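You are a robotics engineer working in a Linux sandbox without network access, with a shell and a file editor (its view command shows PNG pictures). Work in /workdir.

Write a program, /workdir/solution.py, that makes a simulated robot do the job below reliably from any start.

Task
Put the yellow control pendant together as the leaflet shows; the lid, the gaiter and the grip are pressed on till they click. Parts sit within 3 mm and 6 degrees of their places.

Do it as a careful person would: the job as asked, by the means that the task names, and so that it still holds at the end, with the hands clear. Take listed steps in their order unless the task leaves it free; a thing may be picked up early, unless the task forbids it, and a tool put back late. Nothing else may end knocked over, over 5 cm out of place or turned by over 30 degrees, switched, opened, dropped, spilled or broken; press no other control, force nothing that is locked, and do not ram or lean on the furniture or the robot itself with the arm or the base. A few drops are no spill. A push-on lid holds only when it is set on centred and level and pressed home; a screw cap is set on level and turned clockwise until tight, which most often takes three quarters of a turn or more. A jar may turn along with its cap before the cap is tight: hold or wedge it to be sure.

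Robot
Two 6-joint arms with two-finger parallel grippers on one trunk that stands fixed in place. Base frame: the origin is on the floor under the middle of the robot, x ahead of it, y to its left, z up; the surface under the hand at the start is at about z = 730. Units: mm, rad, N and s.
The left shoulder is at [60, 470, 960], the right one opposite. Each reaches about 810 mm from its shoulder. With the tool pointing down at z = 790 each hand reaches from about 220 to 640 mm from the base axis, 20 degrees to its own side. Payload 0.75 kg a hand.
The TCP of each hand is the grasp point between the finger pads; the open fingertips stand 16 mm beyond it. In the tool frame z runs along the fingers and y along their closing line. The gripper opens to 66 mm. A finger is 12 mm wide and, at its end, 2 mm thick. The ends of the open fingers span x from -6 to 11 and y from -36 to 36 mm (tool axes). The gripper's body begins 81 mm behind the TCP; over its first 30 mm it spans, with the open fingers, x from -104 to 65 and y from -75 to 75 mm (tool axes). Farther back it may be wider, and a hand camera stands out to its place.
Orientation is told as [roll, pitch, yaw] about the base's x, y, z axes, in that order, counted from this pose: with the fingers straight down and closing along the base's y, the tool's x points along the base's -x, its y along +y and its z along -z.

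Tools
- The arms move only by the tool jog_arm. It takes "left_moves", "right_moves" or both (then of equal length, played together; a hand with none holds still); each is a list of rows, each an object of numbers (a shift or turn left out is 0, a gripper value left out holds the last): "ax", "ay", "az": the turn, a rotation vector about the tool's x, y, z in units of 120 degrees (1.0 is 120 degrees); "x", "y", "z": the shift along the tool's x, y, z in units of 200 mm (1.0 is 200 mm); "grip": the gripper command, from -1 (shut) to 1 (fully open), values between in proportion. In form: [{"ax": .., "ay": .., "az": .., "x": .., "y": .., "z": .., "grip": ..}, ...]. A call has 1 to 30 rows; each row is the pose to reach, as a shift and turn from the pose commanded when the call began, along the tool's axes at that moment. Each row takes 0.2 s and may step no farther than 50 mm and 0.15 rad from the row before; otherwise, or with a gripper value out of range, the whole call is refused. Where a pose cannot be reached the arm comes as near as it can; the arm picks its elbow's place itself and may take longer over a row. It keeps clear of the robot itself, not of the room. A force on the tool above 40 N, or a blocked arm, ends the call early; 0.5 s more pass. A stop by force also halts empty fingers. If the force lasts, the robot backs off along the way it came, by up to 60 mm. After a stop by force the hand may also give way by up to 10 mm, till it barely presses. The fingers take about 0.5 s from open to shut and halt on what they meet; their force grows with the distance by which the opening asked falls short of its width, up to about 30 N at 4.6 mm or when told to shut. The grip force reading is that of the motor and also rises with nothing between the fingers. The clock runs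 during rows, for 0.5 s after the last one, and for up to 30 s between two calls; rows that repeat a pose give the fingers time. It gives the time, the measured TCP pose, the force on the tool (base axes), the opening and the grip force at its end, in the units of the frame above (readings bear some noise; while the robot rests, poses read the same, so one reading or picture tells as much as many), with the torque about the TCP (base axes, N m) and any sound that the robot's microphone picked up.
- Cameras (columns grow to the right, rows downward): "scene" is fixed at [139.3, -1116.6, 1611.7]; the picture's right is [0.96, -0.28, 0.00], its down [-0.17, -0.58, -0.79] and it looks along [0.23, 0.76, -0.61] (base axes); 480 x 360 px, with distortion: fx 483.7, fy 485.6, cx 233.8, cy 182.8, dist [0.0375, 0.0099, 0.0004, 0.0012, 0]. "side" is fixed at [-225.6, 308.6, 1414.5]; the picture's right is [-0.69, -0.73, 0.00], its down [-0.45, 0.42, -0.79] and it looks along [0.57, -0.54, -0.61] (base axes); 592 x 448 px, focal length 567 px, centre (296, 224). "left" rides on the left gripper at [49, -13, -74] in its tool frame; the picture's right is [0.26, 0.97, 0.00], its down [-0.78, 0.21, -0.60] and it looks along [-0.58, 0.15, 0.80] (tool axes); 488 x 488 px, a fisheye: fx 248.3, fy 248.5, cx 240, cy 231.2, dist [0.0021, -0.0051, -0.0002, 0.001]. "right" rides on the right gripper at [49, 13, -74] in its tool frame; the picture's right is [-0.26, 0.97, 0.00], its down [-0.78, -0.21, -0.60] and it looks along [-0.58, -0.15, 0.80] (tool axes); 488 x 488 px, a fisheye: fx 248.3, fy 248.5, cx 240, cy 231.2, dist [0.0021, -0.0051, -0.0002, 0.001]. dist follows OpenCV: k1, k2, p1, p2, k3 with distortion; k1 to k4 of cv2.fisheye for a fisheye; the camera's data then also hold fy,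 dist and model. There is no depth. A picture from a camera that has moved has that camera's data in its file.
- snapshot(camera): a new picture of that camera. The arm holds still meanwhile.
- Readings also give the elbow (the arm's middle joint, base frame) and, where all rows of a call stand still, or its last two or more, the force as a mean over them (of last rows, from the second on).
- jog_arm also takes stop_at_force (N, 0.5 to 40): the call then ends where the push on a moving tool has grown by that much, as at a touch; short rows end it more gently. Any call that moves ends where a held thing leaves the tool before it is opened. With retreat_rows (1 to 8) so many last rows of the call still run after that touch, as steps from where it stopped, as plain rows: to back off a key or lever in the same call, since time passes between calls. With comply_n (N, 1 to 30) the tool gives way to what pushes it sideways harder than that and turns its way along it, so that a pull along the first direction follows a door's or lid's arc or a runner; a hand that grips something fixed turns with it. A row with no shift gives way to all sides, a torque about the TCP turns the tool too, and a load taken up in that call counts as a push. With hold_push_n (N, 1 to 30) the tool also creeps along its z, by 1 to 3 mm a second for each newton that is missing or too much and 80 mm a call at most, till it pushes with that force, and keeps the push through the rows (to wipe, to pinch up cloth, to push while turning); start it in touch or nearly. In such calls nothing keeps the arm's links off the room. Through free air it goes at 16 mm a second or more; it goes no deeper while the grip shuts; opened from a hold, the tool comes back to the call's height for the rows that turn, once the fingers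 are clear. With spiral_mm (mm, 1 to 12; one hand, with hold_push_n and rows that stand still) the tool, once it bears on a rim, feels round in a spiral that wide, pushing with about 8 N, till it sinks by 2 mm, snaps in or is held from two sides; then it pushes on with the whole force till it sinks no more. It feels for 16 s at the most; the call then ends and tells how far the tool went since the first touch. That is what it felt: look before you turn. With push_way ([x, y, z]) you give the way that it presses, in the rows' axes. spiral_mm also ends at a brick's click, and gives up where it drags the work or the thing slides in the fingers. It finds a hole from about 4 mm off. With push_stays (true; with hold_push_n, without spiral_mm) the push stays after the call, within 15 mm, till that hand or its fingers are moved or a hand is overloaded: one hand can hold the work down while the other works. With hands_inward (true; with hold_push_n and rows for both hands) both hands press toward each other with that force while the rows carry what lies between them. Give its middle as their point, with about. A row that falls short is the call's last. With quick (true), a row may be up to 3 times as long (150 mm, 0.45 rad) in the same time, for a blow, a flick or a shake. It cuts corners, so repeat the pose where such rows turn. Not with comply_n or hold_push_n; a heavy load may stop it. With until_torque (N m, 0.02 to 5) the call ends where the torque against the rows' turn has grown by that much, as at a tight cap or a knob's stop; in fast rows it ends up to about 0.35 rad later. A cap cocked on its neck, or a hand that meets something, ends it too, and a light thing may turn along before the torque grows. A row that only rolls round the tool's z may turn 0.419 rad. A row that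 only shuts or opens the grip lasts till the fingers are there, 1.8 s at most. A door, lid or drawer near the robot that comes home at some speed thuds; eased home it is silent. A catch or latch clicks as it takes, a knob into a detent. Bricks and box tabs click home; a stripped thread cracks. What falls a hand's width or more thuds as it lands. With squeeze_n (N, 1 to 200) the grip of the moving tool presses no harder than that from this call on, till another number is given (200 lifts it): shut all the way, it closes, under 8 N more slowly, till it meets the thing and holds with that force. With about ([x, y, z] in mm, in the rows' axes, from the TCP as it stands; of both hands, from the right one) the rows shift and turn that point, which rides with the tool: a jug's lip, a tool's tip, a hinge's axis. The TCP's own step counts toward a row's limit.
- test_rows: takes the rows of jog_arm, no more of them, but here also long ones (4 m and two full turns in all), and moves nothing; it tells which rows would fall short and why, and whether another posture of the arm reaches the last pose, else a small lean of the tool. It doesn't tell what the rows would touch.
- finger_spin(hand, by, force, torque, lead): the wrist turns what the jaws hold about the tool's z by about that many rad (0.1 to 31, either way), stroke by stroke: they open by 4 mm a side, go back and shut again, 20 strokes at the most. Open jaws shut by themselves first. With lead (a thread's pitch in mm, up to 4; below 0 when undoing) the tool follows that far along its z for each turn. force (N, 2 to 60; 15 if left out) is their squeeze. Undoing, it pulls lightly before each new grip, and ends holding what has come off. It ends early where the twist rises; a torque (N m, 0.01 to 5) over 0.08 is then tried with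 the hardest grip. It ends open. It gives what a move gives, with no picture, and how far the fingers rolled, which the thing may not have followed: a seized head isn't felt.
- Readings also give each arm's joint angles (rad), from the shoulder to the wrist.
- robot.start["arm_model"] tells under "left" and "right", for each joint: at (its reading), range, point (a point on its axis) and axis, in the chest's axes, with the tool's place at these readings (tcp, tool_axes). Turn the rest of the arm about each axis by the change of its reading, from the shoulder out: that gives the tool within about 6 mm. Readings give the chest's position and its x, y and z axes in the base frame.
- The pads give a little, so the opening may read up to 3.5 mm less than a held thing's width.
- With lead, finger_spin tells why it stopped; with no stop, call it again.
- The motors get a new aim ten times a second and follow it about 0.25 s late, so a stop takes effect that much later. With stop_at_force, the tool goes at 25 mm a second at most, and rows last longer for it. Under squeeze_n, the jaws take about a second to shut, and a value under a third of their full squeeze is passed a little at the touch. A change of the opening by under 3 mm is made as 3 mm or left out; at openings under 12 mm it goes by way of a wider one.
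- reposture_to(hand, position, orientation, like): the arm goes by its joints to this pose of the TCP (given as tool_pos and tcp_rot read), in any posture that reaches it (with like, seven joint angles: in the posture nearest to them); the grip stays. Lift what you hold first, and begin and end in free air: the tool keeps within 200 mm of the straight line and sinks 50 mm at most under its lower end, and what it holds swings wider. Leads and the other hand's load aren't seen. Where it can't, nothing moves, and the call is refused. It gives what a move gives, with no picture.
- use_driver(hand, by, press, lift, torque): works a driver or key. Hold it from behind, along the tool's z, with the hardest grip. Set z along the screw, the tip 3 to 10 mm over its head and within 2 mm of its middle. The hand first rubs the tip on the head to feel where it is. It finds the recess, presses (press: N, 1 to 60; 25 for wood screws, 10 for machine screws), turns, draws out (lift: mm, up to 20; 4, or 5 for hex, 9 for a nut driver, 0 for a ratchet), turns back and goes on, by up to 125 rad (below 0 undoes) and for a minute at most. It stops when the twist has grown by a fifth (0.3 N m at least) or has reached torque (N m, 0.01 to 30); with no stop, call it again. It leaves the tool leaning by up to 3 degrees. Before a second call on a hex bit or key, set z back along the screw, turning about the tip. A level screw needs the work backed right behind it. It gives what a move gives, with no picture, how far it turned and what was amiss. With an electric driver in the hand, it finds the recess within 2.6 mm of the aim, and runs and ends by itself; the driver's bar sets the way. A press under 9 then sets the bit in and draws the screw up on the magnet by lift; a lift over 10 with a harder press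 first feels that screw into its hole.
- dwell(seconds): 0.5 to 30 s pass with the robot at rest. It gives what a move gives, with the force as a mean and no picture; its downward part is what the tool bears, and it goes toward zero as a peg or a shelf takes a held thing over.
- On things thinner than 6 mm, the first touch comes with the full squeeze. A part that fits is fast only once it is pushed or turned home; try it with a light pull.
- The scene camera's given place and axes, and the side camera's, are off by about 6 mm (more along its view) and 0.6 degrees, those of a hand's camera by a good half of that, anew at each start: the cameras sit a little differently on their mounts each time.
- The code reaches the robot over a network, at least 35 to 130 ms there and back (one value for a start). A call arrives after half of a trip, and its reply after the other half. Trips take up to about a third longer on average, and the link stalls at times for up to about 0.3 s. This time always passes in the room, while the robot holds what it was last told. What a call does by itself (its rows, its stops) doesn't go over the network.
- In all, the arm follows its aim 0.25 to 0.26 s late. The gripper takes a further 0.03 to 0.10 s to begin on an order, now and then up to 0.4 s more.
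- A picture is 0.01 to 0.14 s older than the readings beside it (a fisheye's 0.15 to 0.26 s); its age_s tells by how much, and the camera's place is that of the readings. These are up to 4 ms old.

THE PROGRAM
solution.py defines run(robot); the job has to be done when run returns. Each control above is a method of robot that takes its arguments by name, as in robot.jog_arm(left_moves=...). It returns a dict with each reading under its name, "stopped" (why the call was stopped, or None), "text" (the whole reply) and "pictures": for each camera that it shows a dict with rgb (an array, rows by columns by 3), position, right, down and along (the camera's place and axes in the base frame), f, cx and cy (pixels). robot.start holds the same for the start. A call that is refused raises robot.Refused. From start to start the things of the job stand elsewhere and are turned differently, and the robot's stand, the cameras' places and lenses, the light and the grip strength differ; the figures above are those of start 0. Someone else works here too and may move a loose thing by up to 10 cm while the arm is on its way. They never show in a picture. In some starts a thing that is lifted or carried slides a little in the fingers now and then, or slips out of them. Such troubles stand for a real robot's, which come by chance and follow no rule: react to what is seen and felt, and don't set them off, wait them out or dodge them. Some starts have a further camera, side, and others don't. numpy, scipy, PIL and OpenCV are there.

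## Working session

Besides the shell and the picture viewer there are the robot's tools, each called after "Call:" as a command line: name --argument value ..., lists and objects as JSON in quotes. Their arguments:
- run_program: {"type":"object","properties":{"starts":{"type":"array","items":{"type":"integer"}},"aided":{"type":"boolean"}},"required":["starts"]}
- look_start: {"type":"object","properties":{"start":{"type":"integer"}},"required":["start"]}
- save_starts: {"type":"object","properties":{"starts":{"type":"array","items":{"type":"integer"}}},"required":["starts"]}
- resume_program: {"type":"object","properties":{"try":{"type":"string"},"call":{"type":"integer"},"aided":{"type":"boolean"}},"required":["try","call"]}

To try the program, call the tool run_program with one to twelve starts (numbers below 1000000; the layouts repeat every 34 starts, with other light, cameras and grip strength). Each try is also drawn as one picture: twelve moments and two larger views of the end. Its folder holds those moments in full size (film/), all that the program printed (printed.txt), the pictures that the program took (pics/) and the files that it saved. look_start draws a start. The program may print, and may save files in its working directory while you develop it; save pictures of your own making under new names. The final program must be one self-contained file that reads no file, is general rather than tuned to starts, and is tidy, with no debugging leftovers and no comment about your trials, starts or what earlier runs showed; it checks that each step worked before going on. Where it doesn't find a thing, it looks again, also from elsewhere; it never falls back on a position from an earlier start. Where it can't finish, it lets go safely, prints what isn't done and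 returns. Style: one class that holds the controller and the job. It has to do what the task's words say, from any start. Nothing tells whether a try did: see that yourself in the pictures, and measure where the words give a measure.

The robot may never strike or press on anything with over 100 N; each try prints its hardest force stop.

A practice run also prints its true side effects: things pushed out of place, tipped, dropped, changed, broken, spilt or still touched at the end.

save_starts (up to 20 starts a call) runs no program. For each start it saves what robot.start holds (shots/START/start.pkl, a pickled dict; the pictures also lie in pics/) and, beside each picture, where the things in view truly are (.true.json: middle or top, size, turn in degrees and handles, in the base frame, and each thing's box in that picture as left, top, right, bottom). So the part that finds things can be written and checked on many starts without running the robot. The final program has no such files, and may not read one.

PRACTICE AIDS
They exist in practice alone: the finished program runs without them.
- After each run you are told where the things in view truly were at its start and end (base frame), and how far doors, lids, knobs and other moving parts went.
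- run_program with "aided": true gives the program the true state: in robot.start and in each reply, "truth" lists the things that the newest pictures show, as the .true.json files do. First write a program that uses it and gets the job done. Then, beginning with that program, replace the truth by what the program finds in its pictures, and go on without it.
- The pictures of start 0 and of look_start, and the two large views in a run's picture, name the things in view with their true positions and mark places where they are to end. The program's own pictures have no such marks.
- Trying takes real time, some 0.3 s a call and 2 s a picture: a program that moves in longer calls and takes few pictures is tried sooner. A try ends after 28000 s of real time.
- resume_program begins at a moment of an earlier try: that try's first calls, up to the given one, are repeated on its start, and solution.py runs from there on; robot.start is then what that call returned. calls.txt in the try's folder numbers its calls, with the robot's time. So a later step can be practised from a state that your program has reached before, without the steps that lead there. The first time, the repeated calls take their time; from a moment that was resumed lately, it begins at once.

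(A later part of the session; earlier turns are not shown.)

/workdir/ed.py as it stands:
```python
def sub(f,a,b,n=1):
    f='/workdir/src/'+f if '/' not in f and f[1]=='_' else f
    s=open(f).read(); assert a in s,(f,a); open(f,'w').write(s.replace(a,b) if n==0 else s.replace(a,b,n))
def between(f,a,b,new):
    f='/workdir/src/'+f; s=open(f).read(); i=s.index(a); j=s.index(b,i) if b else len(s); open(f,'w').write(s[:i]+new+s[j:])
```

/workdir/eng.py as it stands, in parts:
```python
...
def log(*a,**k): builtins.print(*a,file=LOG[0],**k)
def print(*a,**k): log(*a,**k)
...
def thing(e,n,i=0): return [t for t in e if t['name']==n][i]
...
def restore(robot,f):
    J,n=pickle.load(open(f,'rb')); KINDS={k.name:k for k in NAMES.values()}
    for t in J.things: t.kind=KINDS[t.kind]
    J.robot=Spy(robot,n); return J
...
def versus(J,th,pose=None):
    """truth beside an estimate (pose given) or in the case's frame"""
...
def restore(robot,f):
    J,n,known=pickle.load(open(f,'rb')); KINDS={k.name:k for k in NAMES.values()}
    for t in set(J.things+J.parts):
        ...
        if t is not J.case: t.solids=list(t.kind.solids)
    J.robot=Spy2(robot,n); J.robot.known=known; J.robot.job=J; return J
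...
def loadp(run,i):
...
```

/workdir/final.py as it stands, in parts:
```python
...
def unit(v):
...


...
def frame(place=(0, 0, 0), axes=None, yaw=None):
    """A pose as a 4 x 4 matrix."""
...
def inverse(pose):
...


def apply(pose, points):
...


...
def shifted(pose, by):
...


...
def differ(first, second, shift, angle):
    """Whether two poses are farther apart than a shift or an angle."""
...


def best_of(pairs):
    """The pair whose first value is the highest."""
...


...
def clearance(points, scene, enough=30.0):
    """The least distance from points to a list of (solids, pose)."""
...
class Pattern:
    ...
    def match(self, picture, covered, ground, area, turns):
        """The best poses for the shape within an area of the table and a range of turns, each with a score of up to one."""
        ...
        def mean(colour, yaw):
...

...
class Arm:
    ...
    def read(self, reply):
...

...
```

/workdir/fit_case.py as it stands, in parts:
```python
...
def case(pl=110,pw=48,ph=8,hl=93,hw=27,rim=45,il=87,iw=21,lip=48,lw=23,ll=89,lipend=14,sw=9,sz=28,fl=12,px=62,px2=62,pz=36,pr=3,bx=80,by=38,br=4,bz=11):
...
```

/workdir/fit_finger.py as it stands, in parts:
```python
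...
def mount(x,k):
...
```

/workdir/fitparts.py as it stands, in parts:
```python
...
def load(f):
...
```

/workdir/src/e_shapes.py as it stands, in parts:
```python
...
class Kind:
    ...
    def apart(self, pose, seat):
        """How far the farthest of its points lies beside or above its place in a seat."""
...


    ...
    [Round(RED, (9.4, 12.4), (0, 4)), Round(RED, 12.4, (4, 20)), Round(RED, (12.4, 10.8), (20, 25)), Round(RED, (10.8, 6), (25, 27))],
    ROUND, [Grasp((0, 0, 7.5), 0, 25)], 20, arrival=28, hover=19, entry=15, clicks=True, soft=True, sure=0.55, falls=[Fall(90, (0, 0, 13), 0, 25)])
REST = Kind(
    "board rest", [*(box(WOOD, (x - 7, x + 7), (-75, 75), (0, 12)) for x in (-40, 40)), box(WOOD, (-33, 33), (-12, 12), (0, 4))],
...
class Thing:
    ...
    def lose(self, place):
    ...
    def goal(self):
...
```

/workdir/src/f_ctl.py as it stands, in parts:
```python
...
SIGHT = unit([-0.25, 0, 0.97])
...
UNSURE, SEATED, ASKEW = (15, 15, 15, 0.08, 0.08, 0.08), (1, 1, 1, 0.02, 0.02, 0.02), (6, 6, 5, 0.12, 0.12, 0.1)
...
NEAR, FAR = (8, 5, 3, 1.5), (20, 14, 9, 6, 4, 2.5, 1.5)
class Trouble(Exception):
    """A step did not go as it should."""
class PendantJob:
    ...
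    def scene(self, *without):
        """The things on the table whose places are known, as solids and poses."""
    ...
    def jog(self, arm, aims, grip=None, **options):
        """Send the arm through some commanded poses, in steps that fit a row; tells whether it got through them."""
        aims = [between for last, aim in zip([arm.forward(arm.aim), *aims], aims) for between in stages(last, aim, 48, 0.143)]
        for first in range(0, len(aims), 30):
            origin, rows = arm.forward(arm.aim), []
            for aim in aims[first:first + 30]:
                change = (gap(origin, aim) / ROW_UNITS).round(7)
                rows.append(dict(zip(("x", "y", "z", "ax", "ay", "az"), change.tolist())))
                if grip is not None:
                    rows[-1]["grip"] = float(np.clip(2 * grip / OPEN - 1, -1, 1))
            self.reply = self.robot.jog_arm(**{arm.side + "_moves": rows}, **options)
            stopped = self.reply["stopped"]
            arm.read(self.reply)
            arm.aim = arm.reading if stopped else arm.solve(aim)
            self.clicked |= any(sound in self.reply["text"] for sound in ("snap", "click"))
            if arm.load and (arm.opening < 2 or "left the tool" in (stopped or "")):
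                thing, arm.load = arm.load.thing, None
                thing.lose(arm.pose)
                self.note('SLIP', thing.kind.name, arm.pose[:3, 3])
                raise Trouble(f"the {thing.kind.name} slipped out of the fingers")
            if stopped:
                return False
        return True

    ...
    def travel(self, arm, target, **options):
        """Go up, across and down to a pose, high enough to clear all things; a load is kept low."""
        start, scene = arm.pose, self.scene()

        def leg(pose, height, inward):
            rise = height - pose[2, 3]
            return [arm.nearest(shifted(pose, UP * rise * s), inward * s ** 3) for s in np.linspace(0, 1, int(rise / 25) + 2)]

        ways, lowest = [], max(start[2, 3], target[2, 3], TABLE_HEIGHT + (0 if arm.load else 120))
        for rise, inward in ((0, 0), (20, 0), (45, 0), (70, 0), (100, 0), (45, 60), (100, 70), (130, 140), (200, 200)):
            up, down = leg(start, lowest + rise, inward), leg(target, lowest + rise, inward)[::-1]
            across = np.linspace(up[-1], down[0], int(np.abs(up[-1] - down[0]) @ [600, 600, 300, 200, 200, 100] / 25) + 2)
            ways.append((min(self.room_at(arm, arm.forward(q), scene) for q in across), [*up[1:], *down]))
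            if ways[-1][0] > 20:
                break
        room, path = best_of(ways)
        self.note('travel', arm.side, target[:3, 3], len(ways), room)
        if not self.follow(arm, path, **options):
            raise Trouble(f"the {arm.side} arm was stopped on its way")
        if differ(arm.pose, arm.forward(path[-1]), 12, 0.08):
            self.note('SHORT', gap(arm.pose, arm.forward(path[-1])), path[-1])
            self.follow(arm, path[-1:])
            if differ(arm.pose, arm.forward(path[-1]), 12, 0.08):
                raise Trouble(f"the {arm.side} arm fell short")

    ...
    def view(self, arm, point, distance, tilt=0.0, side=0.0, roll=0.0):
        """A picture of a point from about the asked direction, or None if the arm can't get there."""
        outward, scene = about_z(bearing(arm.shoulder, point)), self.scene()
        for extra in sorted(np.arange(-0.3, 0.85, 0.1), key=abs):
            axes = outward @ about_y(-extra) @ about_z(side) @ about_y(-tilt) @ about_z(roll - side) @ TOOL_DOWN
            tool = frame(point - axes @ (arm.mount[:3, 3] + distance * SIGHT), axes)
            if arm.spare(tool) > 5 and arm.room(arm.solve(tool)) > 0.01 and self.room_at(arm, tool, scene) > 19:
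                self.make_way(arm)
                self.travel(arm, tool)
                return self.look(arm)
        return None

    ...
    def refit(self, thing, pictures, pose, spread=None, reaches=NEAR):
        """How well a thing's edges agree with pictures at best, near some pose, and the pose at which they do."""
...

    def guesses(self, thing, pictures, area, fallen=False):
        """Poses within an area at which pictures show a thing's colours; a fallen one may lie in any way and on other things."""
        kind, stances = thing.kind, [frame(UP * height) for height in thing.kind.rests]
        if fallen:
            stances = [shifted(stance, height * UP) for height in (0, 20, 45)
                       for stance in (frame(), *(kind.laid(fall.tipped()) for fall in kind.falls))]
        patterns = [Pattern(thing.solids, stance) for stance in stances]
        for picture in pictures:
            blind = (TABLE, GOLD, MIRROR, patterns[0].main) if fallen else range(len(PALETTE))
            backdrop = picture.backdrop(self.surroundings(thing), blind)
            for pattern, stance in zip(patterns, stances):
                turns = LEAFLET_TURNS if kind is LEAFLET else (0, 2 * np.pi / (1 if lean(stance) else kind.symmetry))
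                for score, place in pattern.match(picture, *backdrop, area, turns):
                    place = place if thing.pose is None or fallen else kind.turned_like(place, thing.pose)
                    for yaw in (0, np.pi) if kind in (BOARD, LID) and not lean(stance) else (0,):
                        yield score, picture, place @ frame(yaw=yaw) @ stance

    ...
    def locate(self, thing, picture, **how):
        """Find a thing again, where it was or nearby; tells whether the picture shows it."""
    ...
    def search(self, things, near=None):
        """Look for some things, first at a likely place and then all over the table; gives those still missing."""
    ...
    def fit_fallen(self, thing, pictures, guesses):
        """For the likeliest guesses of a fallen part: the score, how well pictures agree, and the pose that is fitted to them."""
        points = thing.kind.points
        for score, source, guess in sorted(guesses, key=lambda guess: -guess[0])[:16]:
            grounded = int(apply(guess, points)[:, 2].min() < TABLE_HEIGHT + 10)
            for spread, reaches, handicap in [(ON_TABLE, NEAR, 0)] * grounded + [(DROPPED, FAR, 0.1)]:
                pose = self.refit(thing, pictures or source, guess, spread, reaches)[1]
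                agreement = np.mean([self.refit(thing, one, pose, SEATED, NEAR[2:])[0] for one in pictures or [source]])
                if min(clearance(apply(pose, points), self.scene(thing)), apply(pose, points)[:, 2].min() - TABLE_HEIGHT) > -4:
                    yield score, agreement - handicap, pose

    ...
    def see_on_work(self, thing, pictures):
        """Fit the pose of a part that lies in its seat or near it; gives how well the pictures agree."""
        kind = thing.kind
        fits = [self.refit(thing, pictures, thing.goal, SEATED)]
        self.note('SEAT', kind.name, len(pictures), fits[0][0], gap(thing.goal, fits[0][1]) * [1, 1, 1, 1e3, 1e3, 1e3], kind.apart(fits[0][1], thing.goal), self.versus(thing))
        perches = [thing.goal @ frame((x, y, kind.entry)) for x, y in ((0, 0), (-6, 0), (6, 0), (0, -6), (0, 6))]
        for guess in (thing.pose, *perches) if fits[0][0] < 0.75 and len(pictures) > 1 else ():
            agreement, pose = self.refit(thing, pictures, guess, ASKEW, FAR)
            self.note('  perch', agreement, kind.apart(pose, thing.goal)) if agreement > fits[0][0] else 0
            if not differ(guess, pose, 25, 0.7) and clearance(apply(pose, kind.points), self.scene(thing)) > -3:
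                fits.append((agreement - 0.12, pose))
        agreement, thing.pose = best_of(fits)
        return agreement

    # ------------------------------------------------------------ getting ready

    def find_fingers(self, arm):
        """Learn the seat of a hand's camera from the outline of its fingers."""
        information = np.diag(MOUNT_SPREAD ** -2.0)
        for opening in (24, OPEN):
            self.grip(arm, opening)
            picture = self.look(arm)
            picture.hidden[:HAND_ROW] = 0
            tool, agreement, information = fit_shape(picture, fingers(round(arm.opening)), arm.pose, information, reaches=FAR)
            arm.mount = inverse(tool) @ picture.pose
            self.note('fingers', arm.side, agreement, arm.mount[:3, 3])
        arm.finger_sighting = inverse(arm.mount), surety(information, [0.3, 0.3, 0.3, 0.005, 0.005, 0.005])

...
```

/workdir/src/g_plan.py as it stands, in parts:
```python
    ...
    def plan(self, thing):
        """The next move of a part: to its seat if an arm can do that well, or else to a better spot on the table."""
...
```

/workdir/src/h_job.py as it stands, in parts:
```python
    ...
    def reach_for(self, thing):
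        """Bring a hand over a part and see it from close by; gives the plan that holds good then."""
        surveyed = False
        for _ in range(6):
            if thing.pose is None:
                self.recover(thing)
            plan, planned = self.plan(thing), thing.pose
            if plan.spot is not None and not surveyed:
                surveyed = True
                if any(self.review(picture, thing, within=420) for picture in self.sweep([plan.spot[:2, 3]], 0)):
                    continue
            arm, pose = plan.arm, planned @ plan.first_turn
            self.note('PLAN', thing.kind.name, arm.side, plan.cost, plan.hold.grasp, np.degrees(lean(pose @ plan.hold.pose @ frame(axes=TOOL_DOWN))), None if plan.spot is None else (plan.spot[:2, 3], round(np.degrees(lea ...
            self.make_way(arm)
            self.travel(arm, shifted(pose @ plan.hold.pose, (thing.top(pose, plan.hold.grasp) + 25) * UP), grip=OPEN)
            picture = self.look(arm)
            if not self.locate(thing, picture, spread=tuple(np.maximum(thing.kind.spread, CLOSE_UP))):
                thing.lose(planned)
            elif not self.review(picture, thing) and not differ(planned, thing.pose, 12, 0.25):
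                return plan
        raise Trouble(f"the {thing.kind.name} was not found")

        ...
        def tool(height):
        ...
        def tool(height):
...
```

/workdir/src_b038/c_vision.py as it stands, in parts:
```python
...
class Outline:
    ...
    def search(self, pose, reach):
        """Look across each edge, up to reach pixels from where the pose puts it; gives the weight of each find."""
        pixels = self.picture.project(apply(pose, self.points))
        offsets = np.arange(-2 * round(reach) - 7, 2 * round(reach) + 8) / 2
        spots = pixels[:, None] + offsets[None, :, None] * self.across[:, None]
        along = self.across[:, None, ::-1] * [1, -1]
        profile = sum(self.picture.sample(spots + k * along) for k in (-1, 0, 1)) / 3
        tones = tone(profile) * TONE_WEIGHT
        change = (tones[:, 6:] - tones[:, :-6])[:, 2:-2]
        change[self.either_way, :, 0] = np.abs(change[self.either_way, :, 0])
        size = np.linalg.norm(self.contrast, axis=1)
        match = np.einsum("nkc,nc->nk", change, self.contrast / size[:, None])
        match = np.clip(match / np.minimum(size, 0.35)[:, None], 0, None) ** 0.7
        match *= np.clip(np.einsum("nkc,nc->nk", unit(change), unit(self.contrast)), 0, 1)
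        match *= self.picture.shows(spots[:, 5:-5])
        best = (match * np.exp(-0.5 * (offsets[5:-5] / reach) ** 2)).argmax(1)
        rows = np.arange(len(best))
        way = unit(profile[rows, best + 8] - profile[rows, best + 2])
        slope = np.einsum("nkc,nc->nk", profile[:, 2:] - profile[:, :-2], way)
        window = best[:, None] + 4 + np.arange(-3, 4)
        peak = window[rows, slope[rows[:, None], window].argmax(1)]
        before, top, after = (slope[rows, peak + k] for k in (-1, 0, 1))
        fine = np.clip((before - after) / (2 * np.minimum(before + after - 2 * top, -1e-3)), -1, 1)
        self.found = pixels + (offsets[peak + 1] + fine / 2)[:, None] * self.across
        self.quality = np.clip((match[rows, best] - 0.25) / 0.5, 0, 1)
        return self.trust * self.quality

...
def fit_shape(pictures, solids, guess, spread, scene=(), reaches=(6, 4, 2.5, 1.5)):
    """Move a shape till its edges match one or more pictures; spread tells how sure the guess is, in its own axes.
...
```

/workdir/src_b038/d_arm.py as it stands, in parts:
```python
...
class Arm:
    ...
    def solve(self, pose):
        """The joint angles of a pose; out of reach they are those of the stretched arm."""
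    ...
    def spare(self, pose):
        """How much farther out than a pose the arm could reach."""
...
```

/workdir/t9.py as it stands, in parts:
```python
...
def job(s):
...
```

```bash
cd /workdir; cat t9.py; cat t32.py
```

```text
from eng import *
import time,sys
T=pickle.load(open('truth_all.pkl','rb'))
class R: pass
def job(s):
    r=R(); r.start=pickle.load(open(f'shots/{s}/start.pkl','rb')); J=PendantJob(r); fill(J,T[s]); J.note=lambda *a:None
    feet = np.vstack([apply(pose, skin(solids, 50)) for solids, pose in J.scene()]); feet = feet[feet[:, 2] < TABLE_HEIGHT + 14, :2]
    J.table = np.percentile(feet,(0,100),0); return J
if __name__=='__main__':
  for s in (map(int,sys.argv[1:]) if sys.argv[1:] else range(34)):
    J=job(s); out=[]; t0=time.time()
    for p in J.parts:
        o=p.kind.name[-4:]
        try:
            for k in range(3):
                pl=J.plan(p); o+=' %s%s%.1f/%d'%(pl.arm.side[0],'w%d,%d:'%(pl.hold.grasp.width,pl.hold.grasp.point[0]) if p.kind is GASKET or not pl.hold.grasp.seats else '',pl.cost,round(np.degrees(lean(pl.hold.pose@frame(axes=TOOL_DOWN)))))
                if not k: c0=pl.cost
                if pl.spot is None: break
                p.pose=pl.spot; o+='>(%d,%d,%d)'%(*pl.spot[:2,3],np.degrees(heading(pl.spot)))
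            if k>1 or pl.cost>1.5 or k and c0>2.5: out.append(o)
        except Trouble as e: out.append(o+' XXX '+str(e)[:10])
        p.pose=p.goal
    print(s,'%.0fs'%(time.time()-t0),' | '.join(out),flush=True)
from eng import *
class R:
    start={}; Refused=Exception
J=restore(R(),'runs/039_start149/ck_3.pkl'); p=J.parts[3]; print(p.pose[:3,3],J.case.pose[:3,3],np.degrees(J.right.offsets))
scene=J.scene(p); best=[]
arm=J.right
for h in p.holds:
  if not .4<np.arccos(-h.pose[2,2])<.75: continue
  for tn in p.kind.turns:
    if arm.spare(p.pose@tn@h.pose)<-25: continue
    for sk in SKEWS:
        tool=p.pose@tn@h.pose@sk; top=shifted(tool,15*UP); sp=min(arm.spare(tool),arm.spare(top))
        if sp<=0: continue
        room=min(arm.room(arm.solve(tool)),arm.room(arm.solve(top)))
        if room<-.03: continue
        tips,hand=apply(tool,finger_points(22)),apply(tool,HAND_POINTS); t,hh=clearance(tips,scene,6),min(clearance(hand,scene,25),hand[:,2].min()-730)
        best.append((min(room*150,t,hh-6),sp,room,np.degrees(np.arccos(-tool[2,2])),t,hh,h.grasp.point[2]))
for b in sorted(best)[::-1][:5]: print(np.round(b,2))
```

```bash
cd /workdir; cat ed.py; cp -r src src_b039; python - <<'E'
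from ed import *
sub('f_ctl.py','''    def guesses(self, thing, pictures, area, fallen=False):''','''    def support(self, thing, pictures, pose):
        """How well some pictures agree with a thing's pose, when each may be a little off on its own."""
        return np.mean([self.refit(thing, picture, pose, SEATED, NEAR[2:])[0] for picture in pictures])

    def guesses(self, thing, pictures, area, fallen=False):''')
sub('f_ctl.py','''                agreement = np.mean([self.refit(thing, one, pose, SEATED, NEAR[2:])[0] for one in pictures or [source]])
                if min(clearance(apply(pose, points), self.scene(thing)), apply(pose, points)[:, 2].min() - TABLE_HEIGHT) > -4:
                    yield score, agreement - handicap, pose''','''                if min(clearance(apply(pose, points), self.scene(thing)), apply(pose, points)[:, 2].min() - TABLE_HEIGHT) > -4:
                    yield score, self.support(thing, pictures or [source], pose) - handicap, pose''')
between('f_ctl.py','''        kind = thing.kind
        fits = [self.refit(thing, pictures, thing.goal, SEATED)]''','''    # ------------------------------------------------------------ getting ready''','''        kind = thing.kind
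        fits = [self.refit(thing, pictures, thing.goal, SEATED)]
        seated = self.support(thing, pictures, fits[0][1])
        self.note('SEAT', kind.name, len(pictures), fits[0][0], seated, gap(thing.goal, fits[0][1]) * [1, 1, 1, 1e3, 1e3, 1e3], kind.apart(fits[0][1], thing.goal), self.versus(thing))
        perches = [thing.goal @ frame((x, y, kind.entry)) for x, y in ((0, 0), (-6, 0), (6, 0), (0, -6), (0, 6))]
        for guess in (thing.pose, *perches) if fits[0][0] < 0.75 and len(pictures) > 1 else ():
            agreement, pose = self.refit(thing, pictures, guess, ASKEW, FAR)
            self.note('  perch', agreement, self.support(thing, pictures, pose), kind.apart(pose, thing.goal)) if agreement > fits[0][0] else 0
            possible = not differ(guess, pose, 25, 0.7) and clearance(apply(pose, kind.points), self.scene(thing)) > -3
            if possible and self.support(thing, pictures, pose) > seated + 0.06:
                fits.append((agreement - 0.12, pose))
        thing.pose = best_of(fits)[1]
        return self.support(thing, pictures, thing.pose)

''')
E
sed -n '/def see_on_work/,/getting ready/p' src/f_ctl.py | head -30
cat > t34.py <<'E'
# replay seat checks from logs: t34.py run:part ...
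from eng import *
import sys,re
class R:
    start={}; Refused=Exception
for a in sys.argv[1:]:
    run,k=a.split(':'); d=sorted(glob.glob(f'runs/{run}*'))[-1]; L=open(d+'/log.txt').read().splitlines()
    J=restore(R(),f'{d}/ck_{k}.pkl'); th=J.parts[int(k)]; J.robot.known={}
    i0=[i for i,l in enumerate(L) if l.startswith('===== %s '%k)][0]; i1=min([i for i,l in enumerate(L) if l.startswith('=====') and i>i0]+[len(L)])
    groups=[]; pic=None; recent=[]
    for l in L[i0:i1]:
        m=re.match(r'   pic (\d+)',l)
        if m: pic=int(m[1]); recent.append(pic)
        m=re.search(r'SEAT \D+ (\d) .*(TRUE.*) at',l)
        if m:
            if m[1]=='1': groups.append([None,None])
            groups[-1]=[recent[-int(m[1]):],m[2]]
    for ids,true in groups:
        pics=[]; print(a,ids,true)
        for i in ids:
            D=loadp(run,i); p=D['pic']; 
            if not pics: J.case.pose=[T for n,T in D['things'] if n=='case'][0]
            before=J.case.pose; J.note=lambda *x:None
            if J.locate(J.case,p):
                for e in pics: e.pose=J.case.pose@inverse(before)@e.pose
                pics.append(p); 
        th.pose=th.goal; out=[]; J.note=lambda *x:out.append(' '.join('%.2f'%v for v in x if isinstance(v,float)))
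        ag=J.see_on_work(th,pics); print('    ','|'.join(out),'=> %.2f apart %.1f'%(ag,th.kind.apart(th.pose,th.goal)))
E
python t34.py 039_start134:5 039_start153:5 038_start130:5 031_start107:5 033_start113:6 033_start114:6 033_start116:6 033_start113:5
```

```text
def sub(f,a,b,n=1):
    f='/workdir/src/'+f if '/' not in f and f[1]=='_' else f
    s=open(f).read(); assert a in s,(f,a); open(f,'w').write(s.replace(a,b) if n==0 else s.replace(a,b,n))
def between(f,a,b,new):
    f='/workdir/src/'+f; s=open(f).read(); i=s.index(a); j=s.index(b,i) if b else len(s); open(f,'w').write(s[:i]+new+s[j:])
    def see_on_work(self, thing, pictures):
        """Fit the pose of a part that lies in its seat or near it; gives how well the pictures agree."""
        kind = thing.kind
        fits = [self.refit(thing, pictures, thing.goal, SEATED)]
        seated = self.support(thing, pictures, fits[0][1])
        self.note('SEAT', kind.name, len(pictures), fits[0][0], seated, gap(thing.goal, fits[0][1]) * [1, 1, 1, 1e3, 1e3, 1e3], kind.apart(fits[0][1], thing.goal), self.versus(thing))
        perches = [thing.goal @ frame((x, y, kind.entry)) for x, y in ((0, 0), (-6, 0), (6, 0), (0, -6), (0, 6))]
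        for guess in (thing.pose, *perches) if fits[0][0] < 0.75 and len(pictures) > 1 else ():
            agreement, pose = self.refit(thing, pictures, guess, ASKEW, FAR)
            self.note('  perch', agreement, self.support(thing, pictures, pose), kind.apart(pose, thing.goal)) if agreement > fits[0][0] else 0
            possible = not differ(guess, pose, 25, 0.7) and clearance(apply(pose, kind.points), self.scene(thing)) > -3
            if possible and self.support(thing, pictures, pose) > seated + 0.06:
                fits.append((agreement - 0.12, pose))
        thing.pose = best_of(fits)[1]
        return self.support(thing, pictures, thing.pose)

    # ------------------------------------------------------------ getting ready
039_start134:5 [65, 66] TRUE [0.9 0.1 0.3] yaw 0 tilt 0
     0.30 0.52 1.79|0.35 0.37 17.71|0.46 0.43 22.09|0.45 0.43 22.23|0.42 0.48 20.53|0.40 0.43 21.98|0.35 0.36 16.63 => 0.52 apart 1.8
039_start134:5 [114, 115] TRUE [-1.1 -0.   0.3] yaw 0 tilt 0
     0.60 0.57 2.06 => 0.57 apart 2.1
039_start153:5 [64, 65] TRUE [0.1 1.7 0.3] yaw 0 tilt 0
     0.42 0.45 1.95|0.43 0.35 20.78|0.53 0.48 22.33|0.56 0.48 22.01|0.43 0.42 20.45 => 0.45 apart 1.9
039_start153:5 [115, 116] TRUE [ 1.1 -0.3  0.3] yaw 0 tilt 0
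     0.61 0.64 0.83 => 0.64 apart 0.8
038_start130:5 [65] TRUE [-0.4  0.1  0.3] yaw -1 tilt 0
     0.21 0.41 1.32 => 0.41 apart 1.3
038_start130:5 [70] TRUE [-0.4  0.1  0.3] yaw -1 tilt 0
     0.65 0.64 0.44 => 0.64 apart 0.4
033_start113:6 [90, 91, 92] TRUE [-1.   0.   2.4] yaw 0 tilt 1
     0.97 0.96 3.61 => 0.96 apart 3.6
033_start113:6 [101, 102, 103] TRUE [-2.   1.   2.4] yaw 0 tilt 1
     0.96 0.96 2.83 => 0.96 apart 2.8
033_start113:6 [111, 112, 113] TRUE [0.  1.  0.4] yaw 0 tilt 0
     0.95 0.94 1.33 => 0.94 apart 1.3
033_start114:6 [81, 82, 83] TRUE [3.  0.  2.4] yaw 0 tilt 1
     0.95 0.95 4.94 => 0.95 apart 4.9
033_start114:6 [91, 92, 93] TRUE [-3.   0.   2.4] yaw 0 tilt 1
     0.96 0.96 4.75 => 0.96 apart 4.8
033_start114:6 [102, 103, 104] TRUE [0.  0.  0.4] yaw 0 tilt 0
     0.96 0.94 0.36 => 0.94 apart 0.4
033_start116:6 [79, 80, 81] TRUE [-2.   0.   2.4] yaw 0 tilt 1
     0.98 0.97 4.27 => 0.97 apart 4.3
033_start116:6 [92, 93, 94] TRUE [-0.  -0.   0.4] yaw 0 tilt 0
     0.95 0.94 0.18 => 0.94 apart 0.2
033_start113:5 [77] TRUE [-1.7  0.6  2.3] yaw 0 tilt 5
     0.56 0.59 0.74 => 0.59 apart 0.7
```

```bash
cd /workdir; python - <<'E'
from ed import *
sub('f_ctl.py','''            possible = not differ(guess, pose, 25, 0.7) and clearance(apply(pose, kind.points), self.scene(thing)) > -3
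            if possible and self.support''','''            rests = abs(clearance(apply(pose, kind.points), self.scene(thing))) < 3
            if rests and not differ(guess, pose, 25, 0.7) and self.support''')
E
cat > t35.py <<'E'
from t9 import *
V=[(170, 0.45, 1.5, -1.2), (170, 0.45, -1.5, 1.2), (170, 0.4, 0, 0),(200,0.3,1.5,-0.6),(200,0.3,-1.5,0.6),(200,0,0,0),(200,.3,1.5,0),(200,.3,-1.5,0),(200,0,0,.9),(200,0,0,-.9)]
for s in range(34):
    J=job(s); J.travel=lambda *a,**k:None; J.make_way=lambda a:None; J.look=lambda a:1; out=[]
    for k,p in enumerate(J.parts):
        if k in(0,1,5,6,10): out.append(''.join('x' if J.view(J.right,p.goal[:3,3],*v) else '.' for v in V))
        p.pose=p.goal
    if any(o[:3]!='xxx' for o in out): print(s,J.case.pose[:2,3].round(),*out)
E
python t35.py; grep -n "def clearance" -A14 src/a_geom.py
```

```text
0 [ 457. -210.] xxxxxxxxxx xxxxxxxxxx .x.xxxxxxx xx.xxxxxxx xxxxxxxxxx
1 [ 422. -137.] xxxxxxxxxx xxxxxxxxxx .xxxxxxxxx xx.xxxxxxx xxxxxxxxxx
2 [ 520. -110.] xxxxxxxxxx xxxxxxxxxx .xxxxxxxxx xx.xxxxxxx xxxxxxxxxx
5 [ 425. -109.] xxxxxxxxxx xxxxxxxxxx .xxxxxxxxx xx.xxxxxxx xxxxxxxxxx
8 [ 482. -182.] xxxxxxxxxx xxxxxxxxxx .x.xxxxxxx xx.xxxxxxx xxxxxxxxxx
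9 [ 420. -120.] xxxxxxxxxx xxxxxxxxxx .xxxxxxxxx xxxxxxxxxx xxxxxxxxxx
10 [ 496. -130.] xxxxxxxxxx xxxxxxxxxx .x.xxxxxxx xx.xxxxxxx xxxxxxxxxx
11 [ 452. -188.] xxxxxxxxxx xxxxxxxxxx .xxxxxxxxx xx.xxxxxxx xxxxxxxxxx
12 [ 420. -160.] xxxxxxxxxx xxxxxxxxxx .xxxxxxxxx xx.xxxxxxx xxxxxxxxxx
13 [ 520. -110.] xxxxxxxxxx xxxxxxxxxx .xxxxxxxxx xx.xxxxxxx xxxxxxxxxx
14 [ 470. -160.] xxxxxxxxxx xxxxxxxxxx .xxxxxxxxx xx.xxxxxxx xxxxxxxxxx
15 [ 372. -198.] xxxxxxxxxx xxxxxxxxxx .xxxxxxxxx xx.xxxxxxx xxxxxxxxxx
17 [ 544. -108.] .xxxxxxxxx xxxxxxxxxx .x.xxxxxxx xx.xxxxxxx xxxxxxxxxx
18 [ 496. -108.] xxxxxxxxxx xxxxxxxxxx .xxxxxxxxx xx.xxxxxxx xxxxxxxxxx
20 [ 463. -122.] xxxxxxxxxx xxxxxxxxxx .xxxxxxxxx xxxxxxxxxx xxxxxxxxxx
21 [ 520. -110.] xxxxxxxxxx xxxxxxxxxx .xxxxxxxxx xx.xxxxxxx xxxxxxxxxx
23 [402. -99.] xxxxxxxxxx xxxxxxxxxx .xxxxxxxxx xxxxxxxxxx xxxxxxxxxx
24 [ 517. -126.] xxxxxxxxxx xxxxxxxxxx .x.xxxxxxx xx.xxxxxxx xxxxxxxxxx
25 [ 470. -110.] xxxxxxxxxx xxxxxxxxxx .xxxxxxxxx xx.xxxxxxx xxxxxxxxxx
26 [ 520. -110.] xxxxxxxxxx xxxxxxxxxx .x.xxxxxxx xx.xxxxxxx xxxxxxxxxx
27 [501. -96.] xxxxxxxxxx xxxxxxxxxx .xxxxxxxxx xxxxxxxxxx xxxxxxxxxx
28 [ 370. -210.] xxxxxxxxxx xxxxxxxxxx .xxxxxxxxx xx.xxxxxxx xxxxxxxxxx
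29 [ 416. -117.] xxxxxxxxxx xxxxxxxxxx .xxxxxxxxx xxxxxxxxxx xxxxxxxxxx
30 [ 420. -160.] xxxxxxxxxx xxxxxxxxxx .xxxxxxxxx xxxxxxxxxx xxxxxxxxxx
31 [447. -97.] xxxxxxxxxx xxxxxxxxxx .xxxxxxxxx xxxxxxxxxx xxxxxxxxxx
32 [ 528. -186.] xxxxxxxxxx xxxxxxxxxx .x.xxxxxxx xx.xxxxxxx xxxxxxxxxx
33 [ 408. -111.] xxxxxxxxxx xxxxxxxxxx .xxxxxxxxx xxxxxxxxxx xxxxxxxxxx
302:def clearance(points, scene, enough=30.0):
303-    """The least distance from points to a list of (solids, pose)."""
304-    least = enough
305-    for solids, pose in scene:
306-        local = apply(inverse(pose), points)
307-        low, high = np.min([s.low for s in solids], 0), np.max([s.high for s in solids], 0)
308-        local = local[np.all((local > low - least) & (local < high + least), 1)]
309-        if len(local):
310-            least = min(least, *(solid.distance(local).min() for solid in solids))
311-    return least
```

```bash
cd /workdir; python - <<'E'
from ed import *
sub('f_ctl.py','''        for extra in sorted(np.arange(-0.3, 0.85, 0.1), key=abs):
            axes =''','''        for farther, extra in product((0, 30), sorted(np.arange(-0.3, 0.85, 0.1), key=abs)):
            axes =''')
sub('f_ctl.py','''arm.mount[:3, 3] + distance * SIGHT''','''arm.mount[:3, 3] + (distance + farther) * SIGHT''')
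E
cat > t36.py <<'E'
from eng import *
class R:
    start={}; Refused=Exception
J=restore(R(),'runs/039_start149/ck_3.pkl'); p=J.parts[3]; print(p.pose[:3,3],J.case.pose[:3,3],np.degrees(J.right.offsets))
P=p.pose
for d in (0,3,6,9,12):
    p.pose=shifted(P,-d*unit([553,456,0]))
    try: pl=J.plan(p); tool=p.pose@pl.first_turn@pl.hold.pose; print(d,pl.cost,pl.hold.grasp.point,np.degrees(np.arccos(-tool[2,2])),J.right.solve(tool)-J.right.offsets,J.right.spare(tool))
    except Trouble as e: print(d,e)
E
python t36.py; grep -n "1.208\|1\.22" src_ctx*/d_arm.py | head; grep -h "find damper" runs/039_start149/log.txt; python - <<'E'
import pickle
s=pickle.load(open('/workdir/shots/13/start.pkl','rb')); print(s['arm_model']['right']['range'])
E
```

```text
[613.17 -13.64 729.96] [ 527.81 -105.4   729.32] [ 1.14  0.01 -0.02 -1.23 -3.56  2.12]
0 the damper ring is out of reach
3 4.9585309028384765 (0, 0, 7) 38.62373090853439 [ 0.69  1.2   0.74 -0.14  0.6  -2.48] 15.337900290381981
6 4.62150408077709 (0, 0, 7) 38.08969918791771 [ 0.69  1.18  0.76 -0.13  0.6  -2.59] 17.075801064590678
9 4.714294485741108 (0, 0, 7) 38.08969918791771 [ 0.69  1.17  0.79 -0.13  0.59 -2.59] 20.074984065637295
12 4.494351563829894 (0, 0, 7) 33.91136979519404 [ 0.68  1.2   0.69 -0.05  0.72 -2.55] 11.765965388997301
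src_ctx5/d_arm.py:5:JOINT_LIMITS = np.array([(-2.9, 2.9), (-1.7, 1.208), (0.48, 2.85), (-2.55, 2.55), (0.25, 2.13), (-2.92, 2.92)])
src_ctx6/d_arm.py:5:JOINT_LIMITS = np.array([(-2.9, 2.9), (-1.7, 1.208), (0.48, 2.85), (-2.55, 2.55), (0.25, 2.13), (-2.92, 2.92)])
src_ctx8/d_arm.py:5:JOINT_LIMITS = np.array([(-2.9, 2.9), (-1.7, 1.208), (0.48, 2.85), (-2.55, 2.55), (0.25, 2.13), (-2.92, 2.92)])
src_ctx9/d_arm.py:5:JOINT_LIMITS = np.array([(-2.9, 2.9), (-1.7, 1.208), (0.48, 2.85), (-2.55, 2.55), (0.25, 2.13), (-2.92, 2.92)])
[82.6] find damper ring 0.7 err [10.  2. -0.] yaw 1 tilt 0/0
[82.6] find damper ring 0.323 err [14. 10. -0.] yaw 5 tilt 0/0
[[-3.05433, 3.05433], [-1.81514, 1.22173], [0.0, 0.0], [0.03491, 3.10669], [-3.05433, 3.05433], [-1.8326, 2.19911], [-3.05433, 3.05433]]
```

```bash
cd /workdir; grep -h "] fingers" runs/03[1-9]*/log.txt | awk '{print $4}' | sort -n | sed -n '1,6p;$p' | tr '\n' ' '; echo; grep -h "] label" runs/03[1-9]*/log.txt | awk '{print ($3<0?-$3:$3)}' | sort -n | sed -n '1,6p' | tr '\n' ' '; echo; grep -h "] calib" runs/03[1-9]*/log.txt | awk '{print $NF}' | sort -n | tail -5 | tr '\n' ' '; echo; grep -h "] find" runs/03[1-9]*/log.txt | sed -E 's/^\[[0-9.]*\] find //' | awk '{n=$1; i=2; if ($2 !~ /^[0-9-]/) {n=n" "$2; i=3}; print n, $i}' | sort -k1,1 -k2,2n -k3,3n | awk '{k=$1; c[k]++; if (c[k]<=4) o[k]=o[k]" "$NF} END{for(k in o) print k,c[k],o[k]}'; grep -h MOVED runs/03[589]*/log.txt | cut -c1-110 | head -30
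```

```text
0.123 0.391 0.512 0.522 0.591 0.597 0.803 
0.0663 0.11 0.12 0.15 0.151 0.167 
1.46 1.49 1.51 1.53 3.9 
slot 81  0.264 0.323 0.688 0.737
joystick 40  0.00934 0.309 0.344 0.348
board 38  0.333 0.42 0.44 0.471
lid 39  0.508 0.529 0.538 0.68
gasket 44  0.549 0.593 0.633 0.65
damper 82  0 0 0 0
leaflet 79  0.284 0.3 0.324 0.365
gaiter 50  0 0.019 0.0339 0.0397
case 41  0.045 0.263 0.357 0.395
keypad 41  0.0442 0.246 0.251 0.379
grip 38  0.789 0.798 0.833 0.844
collar 38  0.453 0.459 0.472 0.485
   MOVED damper ring [395.0, -179.0, 763.0] -124.0 0 -> [395.0, -179.0, 752.0] -124.0 0
   MOVED damper ring [394.0, -55.0, 766.0] 112.0 3 -> [394.0, -55.0, 752.0] 112.0 0
   MOVED joystick board [288.0, -29.0, 791.0] 105.0 0 -> [289.0, -32.0, 767.0] 105.0 0
   MOVED rubber keypad [301.0, -24.0, 764.0] 74.0 8 -> [305.0, -24.0, 744.0] 74.0 0
   MOVED lid gasket [289.0, -54.0, 757.0] -89.0 0 -> [289.0, -57.0, 732.0] -90.0 0
   MOVED stick gaiter [605.0, -349.0, 747.0] 74.0 0 -> [553.0, -338.0, 747.0] 75.0 0
   MOVED stick gaiter [553.0, -338.0, 747.0] 75.0 0 -> [509.0, -329.0, 747.0] 71.0 0
   MOVED damper ring [544.0, -45.0, 764.0] 159.0 0 -> [544.0, -45.0, 752.0] 157.0 0
   MOVED damper ring [543.0, -169.0, 766.0] 178.0 0 -> [543.0, -169.0, 752.0] 178.0 0
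   MOVED joystick board [365.0, -72.0, 784.0] 179.0 1 -> [368.0, -76.0, 767.0] 180.0 0
   MOVED lid gasket [403.0, -2.0, 751.0] -91.0 0 -> [405.0, 2.0, 732.0] -90.0 0
   MOVED lid gasket [404.0, 2.0, 732.0] -90.0 0 -> [398.0, 0.0, 732.0] -89.0 0
   MOVED damper ring [495.0, -46.0, 765.0] -165.0 1 -> [495.0, -46.0, 752.0] -165.0 0
   MOVED damper ring [498.0, -170.0, 766.0] 123.0 3 -> [498.0, -170.0, 752.0] 123.0 0
   MOVED joystick board [371.0, -71.0, 792.0] -90.0 1 -> [373.0, -71.0, 767.0] -89.0 0
   MOVED lid gasket [442.0, 108.0, 757.0] -90.0 0 -> [441.0, 111.0, 732.0] -90.0 0
   MOVED lid gasket [438.0, 109.0, 757.0] -89.0 1 -> [410.0, 104.0, 740.0] -86.0 13
   MOVED lid gasket [411.0, 104.0, 775.0] -86.0 14 -> [443.0, -273.0, 732.0] 0.0 0
   MOVED lid gasket [443.0, -272.0, 763.0] 0.0 0 -> [444.0, -269.0, 732.0] -4.0 0
   MOVED pendant lid [367.0, 117.0, 764.0] -90.0 0 -> [422.0, -78.0, 745.0] -103.0 3
   MOVED pendant lid [379.0, -34.0, 761.0] -90.0 1 -> [381.0, -34.0, 738.0] -90.0 0
   MOVED stick gaiter [604.0, -291.0, 747.0] 31.0 0 -> [623.0, -237.0, 747.0] 28.0 0
   MOVED rubber keypad [495.0, -83.0, 774.0] 91.0 0 -> [496.0, -82.0, 775.0] 91.0 4
   MOVED joystick board [496.0, -108.0, 795.0] -89.0 0 -> [499.0, -107.0, 796.0] -89.0 5
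   MOVED rubber keypad [496.0, -83.0, 775.0] 92.0 4 -> [495.0, -83.0, 774.0] 91.0 0
   MOVED joystick board [500.0, -108.0, 796.0] -88.0 6 -> [497.0, -108.0, 795.0] -89.0 0
   MOVED stick gaiter [370.0, -34.0, 766.0] -7.0 4 -> [371.0, -35.0, 747.0] -7.0 0
   MOVED joystick board [497.0, -108.0, 795.0] -89.0 0 -> [500.0, -107.0, 796.0] -89.0 5
   MOVED joystick board [500.0, -107.0, 796.0] -89.0 5 -> [497.0, -107.0, 795.0] -89.0 1
   MOVED slot grommet [284.0, -35.0, 764.0] 180.0 1 -> [285.0, -34.0, 739.0] 180.0 0
```

```bash
cd /workdir; grep -H "] fingers" runs/03[1-9]*/log.txt | awk '$4<0.55' | cut -c1-100; r=$(grep -l "fingers [a-z]* 0.123" runs/03*/log.txt | head -1); grep -E "fingers|calib" $r | cut -c1-150 | head -16
```

```text
runs/035_start121/log.txt:[6.2] fingers left 0.522 [ 46.26 -12.03 -73.03]
runs/035_start122/log.txt:[4.8] fingers left 0.512 [ 42.57 -12.41 -70.74]
runs/035_start122/log.txt:[6.3] fingers left 0.123 [ 42.49 -12.58 -70.66]
runs/035_start123/log.txt:[6.6] fingers left 0.391 [ 41.69  -7.95 -70.91]
[4.8] fingers left 0.512 [ 42.57 -12.41 -70.74]
[6.3] fingers left 0.123 [ 42.49 -12.58 -70.66]
[10.3] fingers right 0.68 [ 52.2   10.69 -77.18]
[12.4] fingers right 0.708 [ 52.22  10.63 -77.2 ]
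[17.3] calib [ 0.   -0.36  0.03  6.34  0.66 -0.05] [0. 0. 0. 0. 0. 0.] [ 450.58 -106.29  729.99] 91.8 0.656
[22.4] calib [ 0.   -0.23 -0.07  7.19  0.3  -0.23] [0. 0. 0. 0. 0. 0.] [ 449.44 -101.64  730.  ] 91.7 0.741
[26.5] calib [ 0.   -0.35  0.19  6.92 -0.49  1.07] [0. 0. 0. 0. 0. 0.] [ 452.99 -100.98  729.64] 90.4 0.921
[31.8] calib [ 0.   -0.51  0.4   7.07 -0.4   1.71] [0. 0. 0. 0. 0. 0.] [ 450.96 -101.61  729.76] 89.7 1.19
[39.3] calib [-0.   -0.48  0.31  7.11  0.05  0.9 ] [0. 0. 0. 0. 0. 0.] [ 449.25 -101.91  729.54] 90.6 1.49
[47.6] calib [-0.   -0.48  0.3   7.12  0.05  0.79] [0. 0. 0. 0. 0. 0.] [ 449.27 -101.8   729.53] 90.7 1.46
[56.1] calib [-1.81 -0.47  0.3   7.12  0.05  0.84] [-0.63  0.46  0.08  2.48  0.53  0.17] [ 460.67 -114.24  729.52] 88.8 1.41
[59.9] calib [-1.96 -0.47  0.29  7.13  0.05  0.95] [-0.47  1.06 -1.14  2.42  1.64  0.69] [ 461.6  -115.26  729.5 ] 88.5 1.39
[65.4] calib [-2.18 -0.48  0.29  7.15  0.06  1.26] [-0.01  1.32 -1.52  1.36  1.47  2.32] [ 462.91 -116.73  729.62] 88.0 1.53
[740.8] TROUBLE the fingers got no good hold of the gasket TRUE [-260.2   66.5  -31.6] yaw 14 tilt 0 at [533.0, 136.0, 744.0]
[761.6] TROUBLE the fingers got no good hold of the gasket TRUE [-260.2   66.5  -31.6] yaw 14 tilt 0 at [533.0, 136.0, 744.0]
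[791.8] TROUBLE the fingers got no good hold of the gasket TRUE [-260.2   66.5  -31.6] yaw 14 tilt 0 at [533.0, 136.0, 744.0]
```

```bash
cd /workdir; python - <<'E'
from ed import *
sub('f_ctl.py','''            tool, agreement, information = fit_shape(picture, fingers''','''            tool, _, information = fit_shape(picture, fingers''')
sub('f_ctl.py','''self.note('fingers', arm.side, agreement, arm.mount[:3, 3])''','''self.note('fingers', arm.side, _, arm.mount[:3, 3])''')
sub('f_ctl.py','''        room, path = best_of(ways)
        self.note('travel', arm.side, target[:3, 3], len(ways), room)''','''        path = best_of(ways)[1]
        self.note('travel', arm.side, target[:3, 3], len(ways), best_of(ways)[0])''')
sub('f_ctl.py','''            self.reply = self.robot.jog_arm(**{arm.side + "_moves": rows}, **options)
''','''            try:
                self.reply = self.robot.jog_arm(**{arm.side + "_moves": rows}, **options)
            except self.robot.Refused as refusal:
                raise Trouble(f"a move of the {arm.side} arm was refused") from refusal
''')
sub('h_job.py','''            plan, planned = self.plan(thing), thing.pose
''','''            try:
                plan, planned = self.plan(thing), thing.pose
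            except Trouble:
                thing.lose(thing.pose)
                raise
''')
sub('h_job.py','''        """Bring a hand over a part and see it from close by; gives the plan that holds good then."""''','''        """Bring a hand over a part and see it from close by; gives the plan that holds good then.

        A part that seems out of reach is looked for anew, since a far view may have misplaced it.
        """''')
sub('e_shapes.py''','''arrival=28, hover=19, entry=15, clicks=True, soft=True, sure=0.55, falls=''','''arrival=28, hover=19, entry=15, clicks=True, soft=True, sure=0.55,
    falls=''')
sub('c_vision.py','''        self.quality = np.clip((match[rows, best] - 0.25) / 0.5, 0, 1)
        return self.trust * self.quality''','''        self.quality = np.clip((match[rows, best] - 0.25) / 0.5, 0, 1)  # dev
        return self.trust * np.clip((match[rows, best] - 0.25) / 0.5, 0, 1)''')
E
python build.py; cp dev_solution.py solution.py
```

```text
unused arg outer_edges eye
1907 lines; >130: 12 >140: []
```

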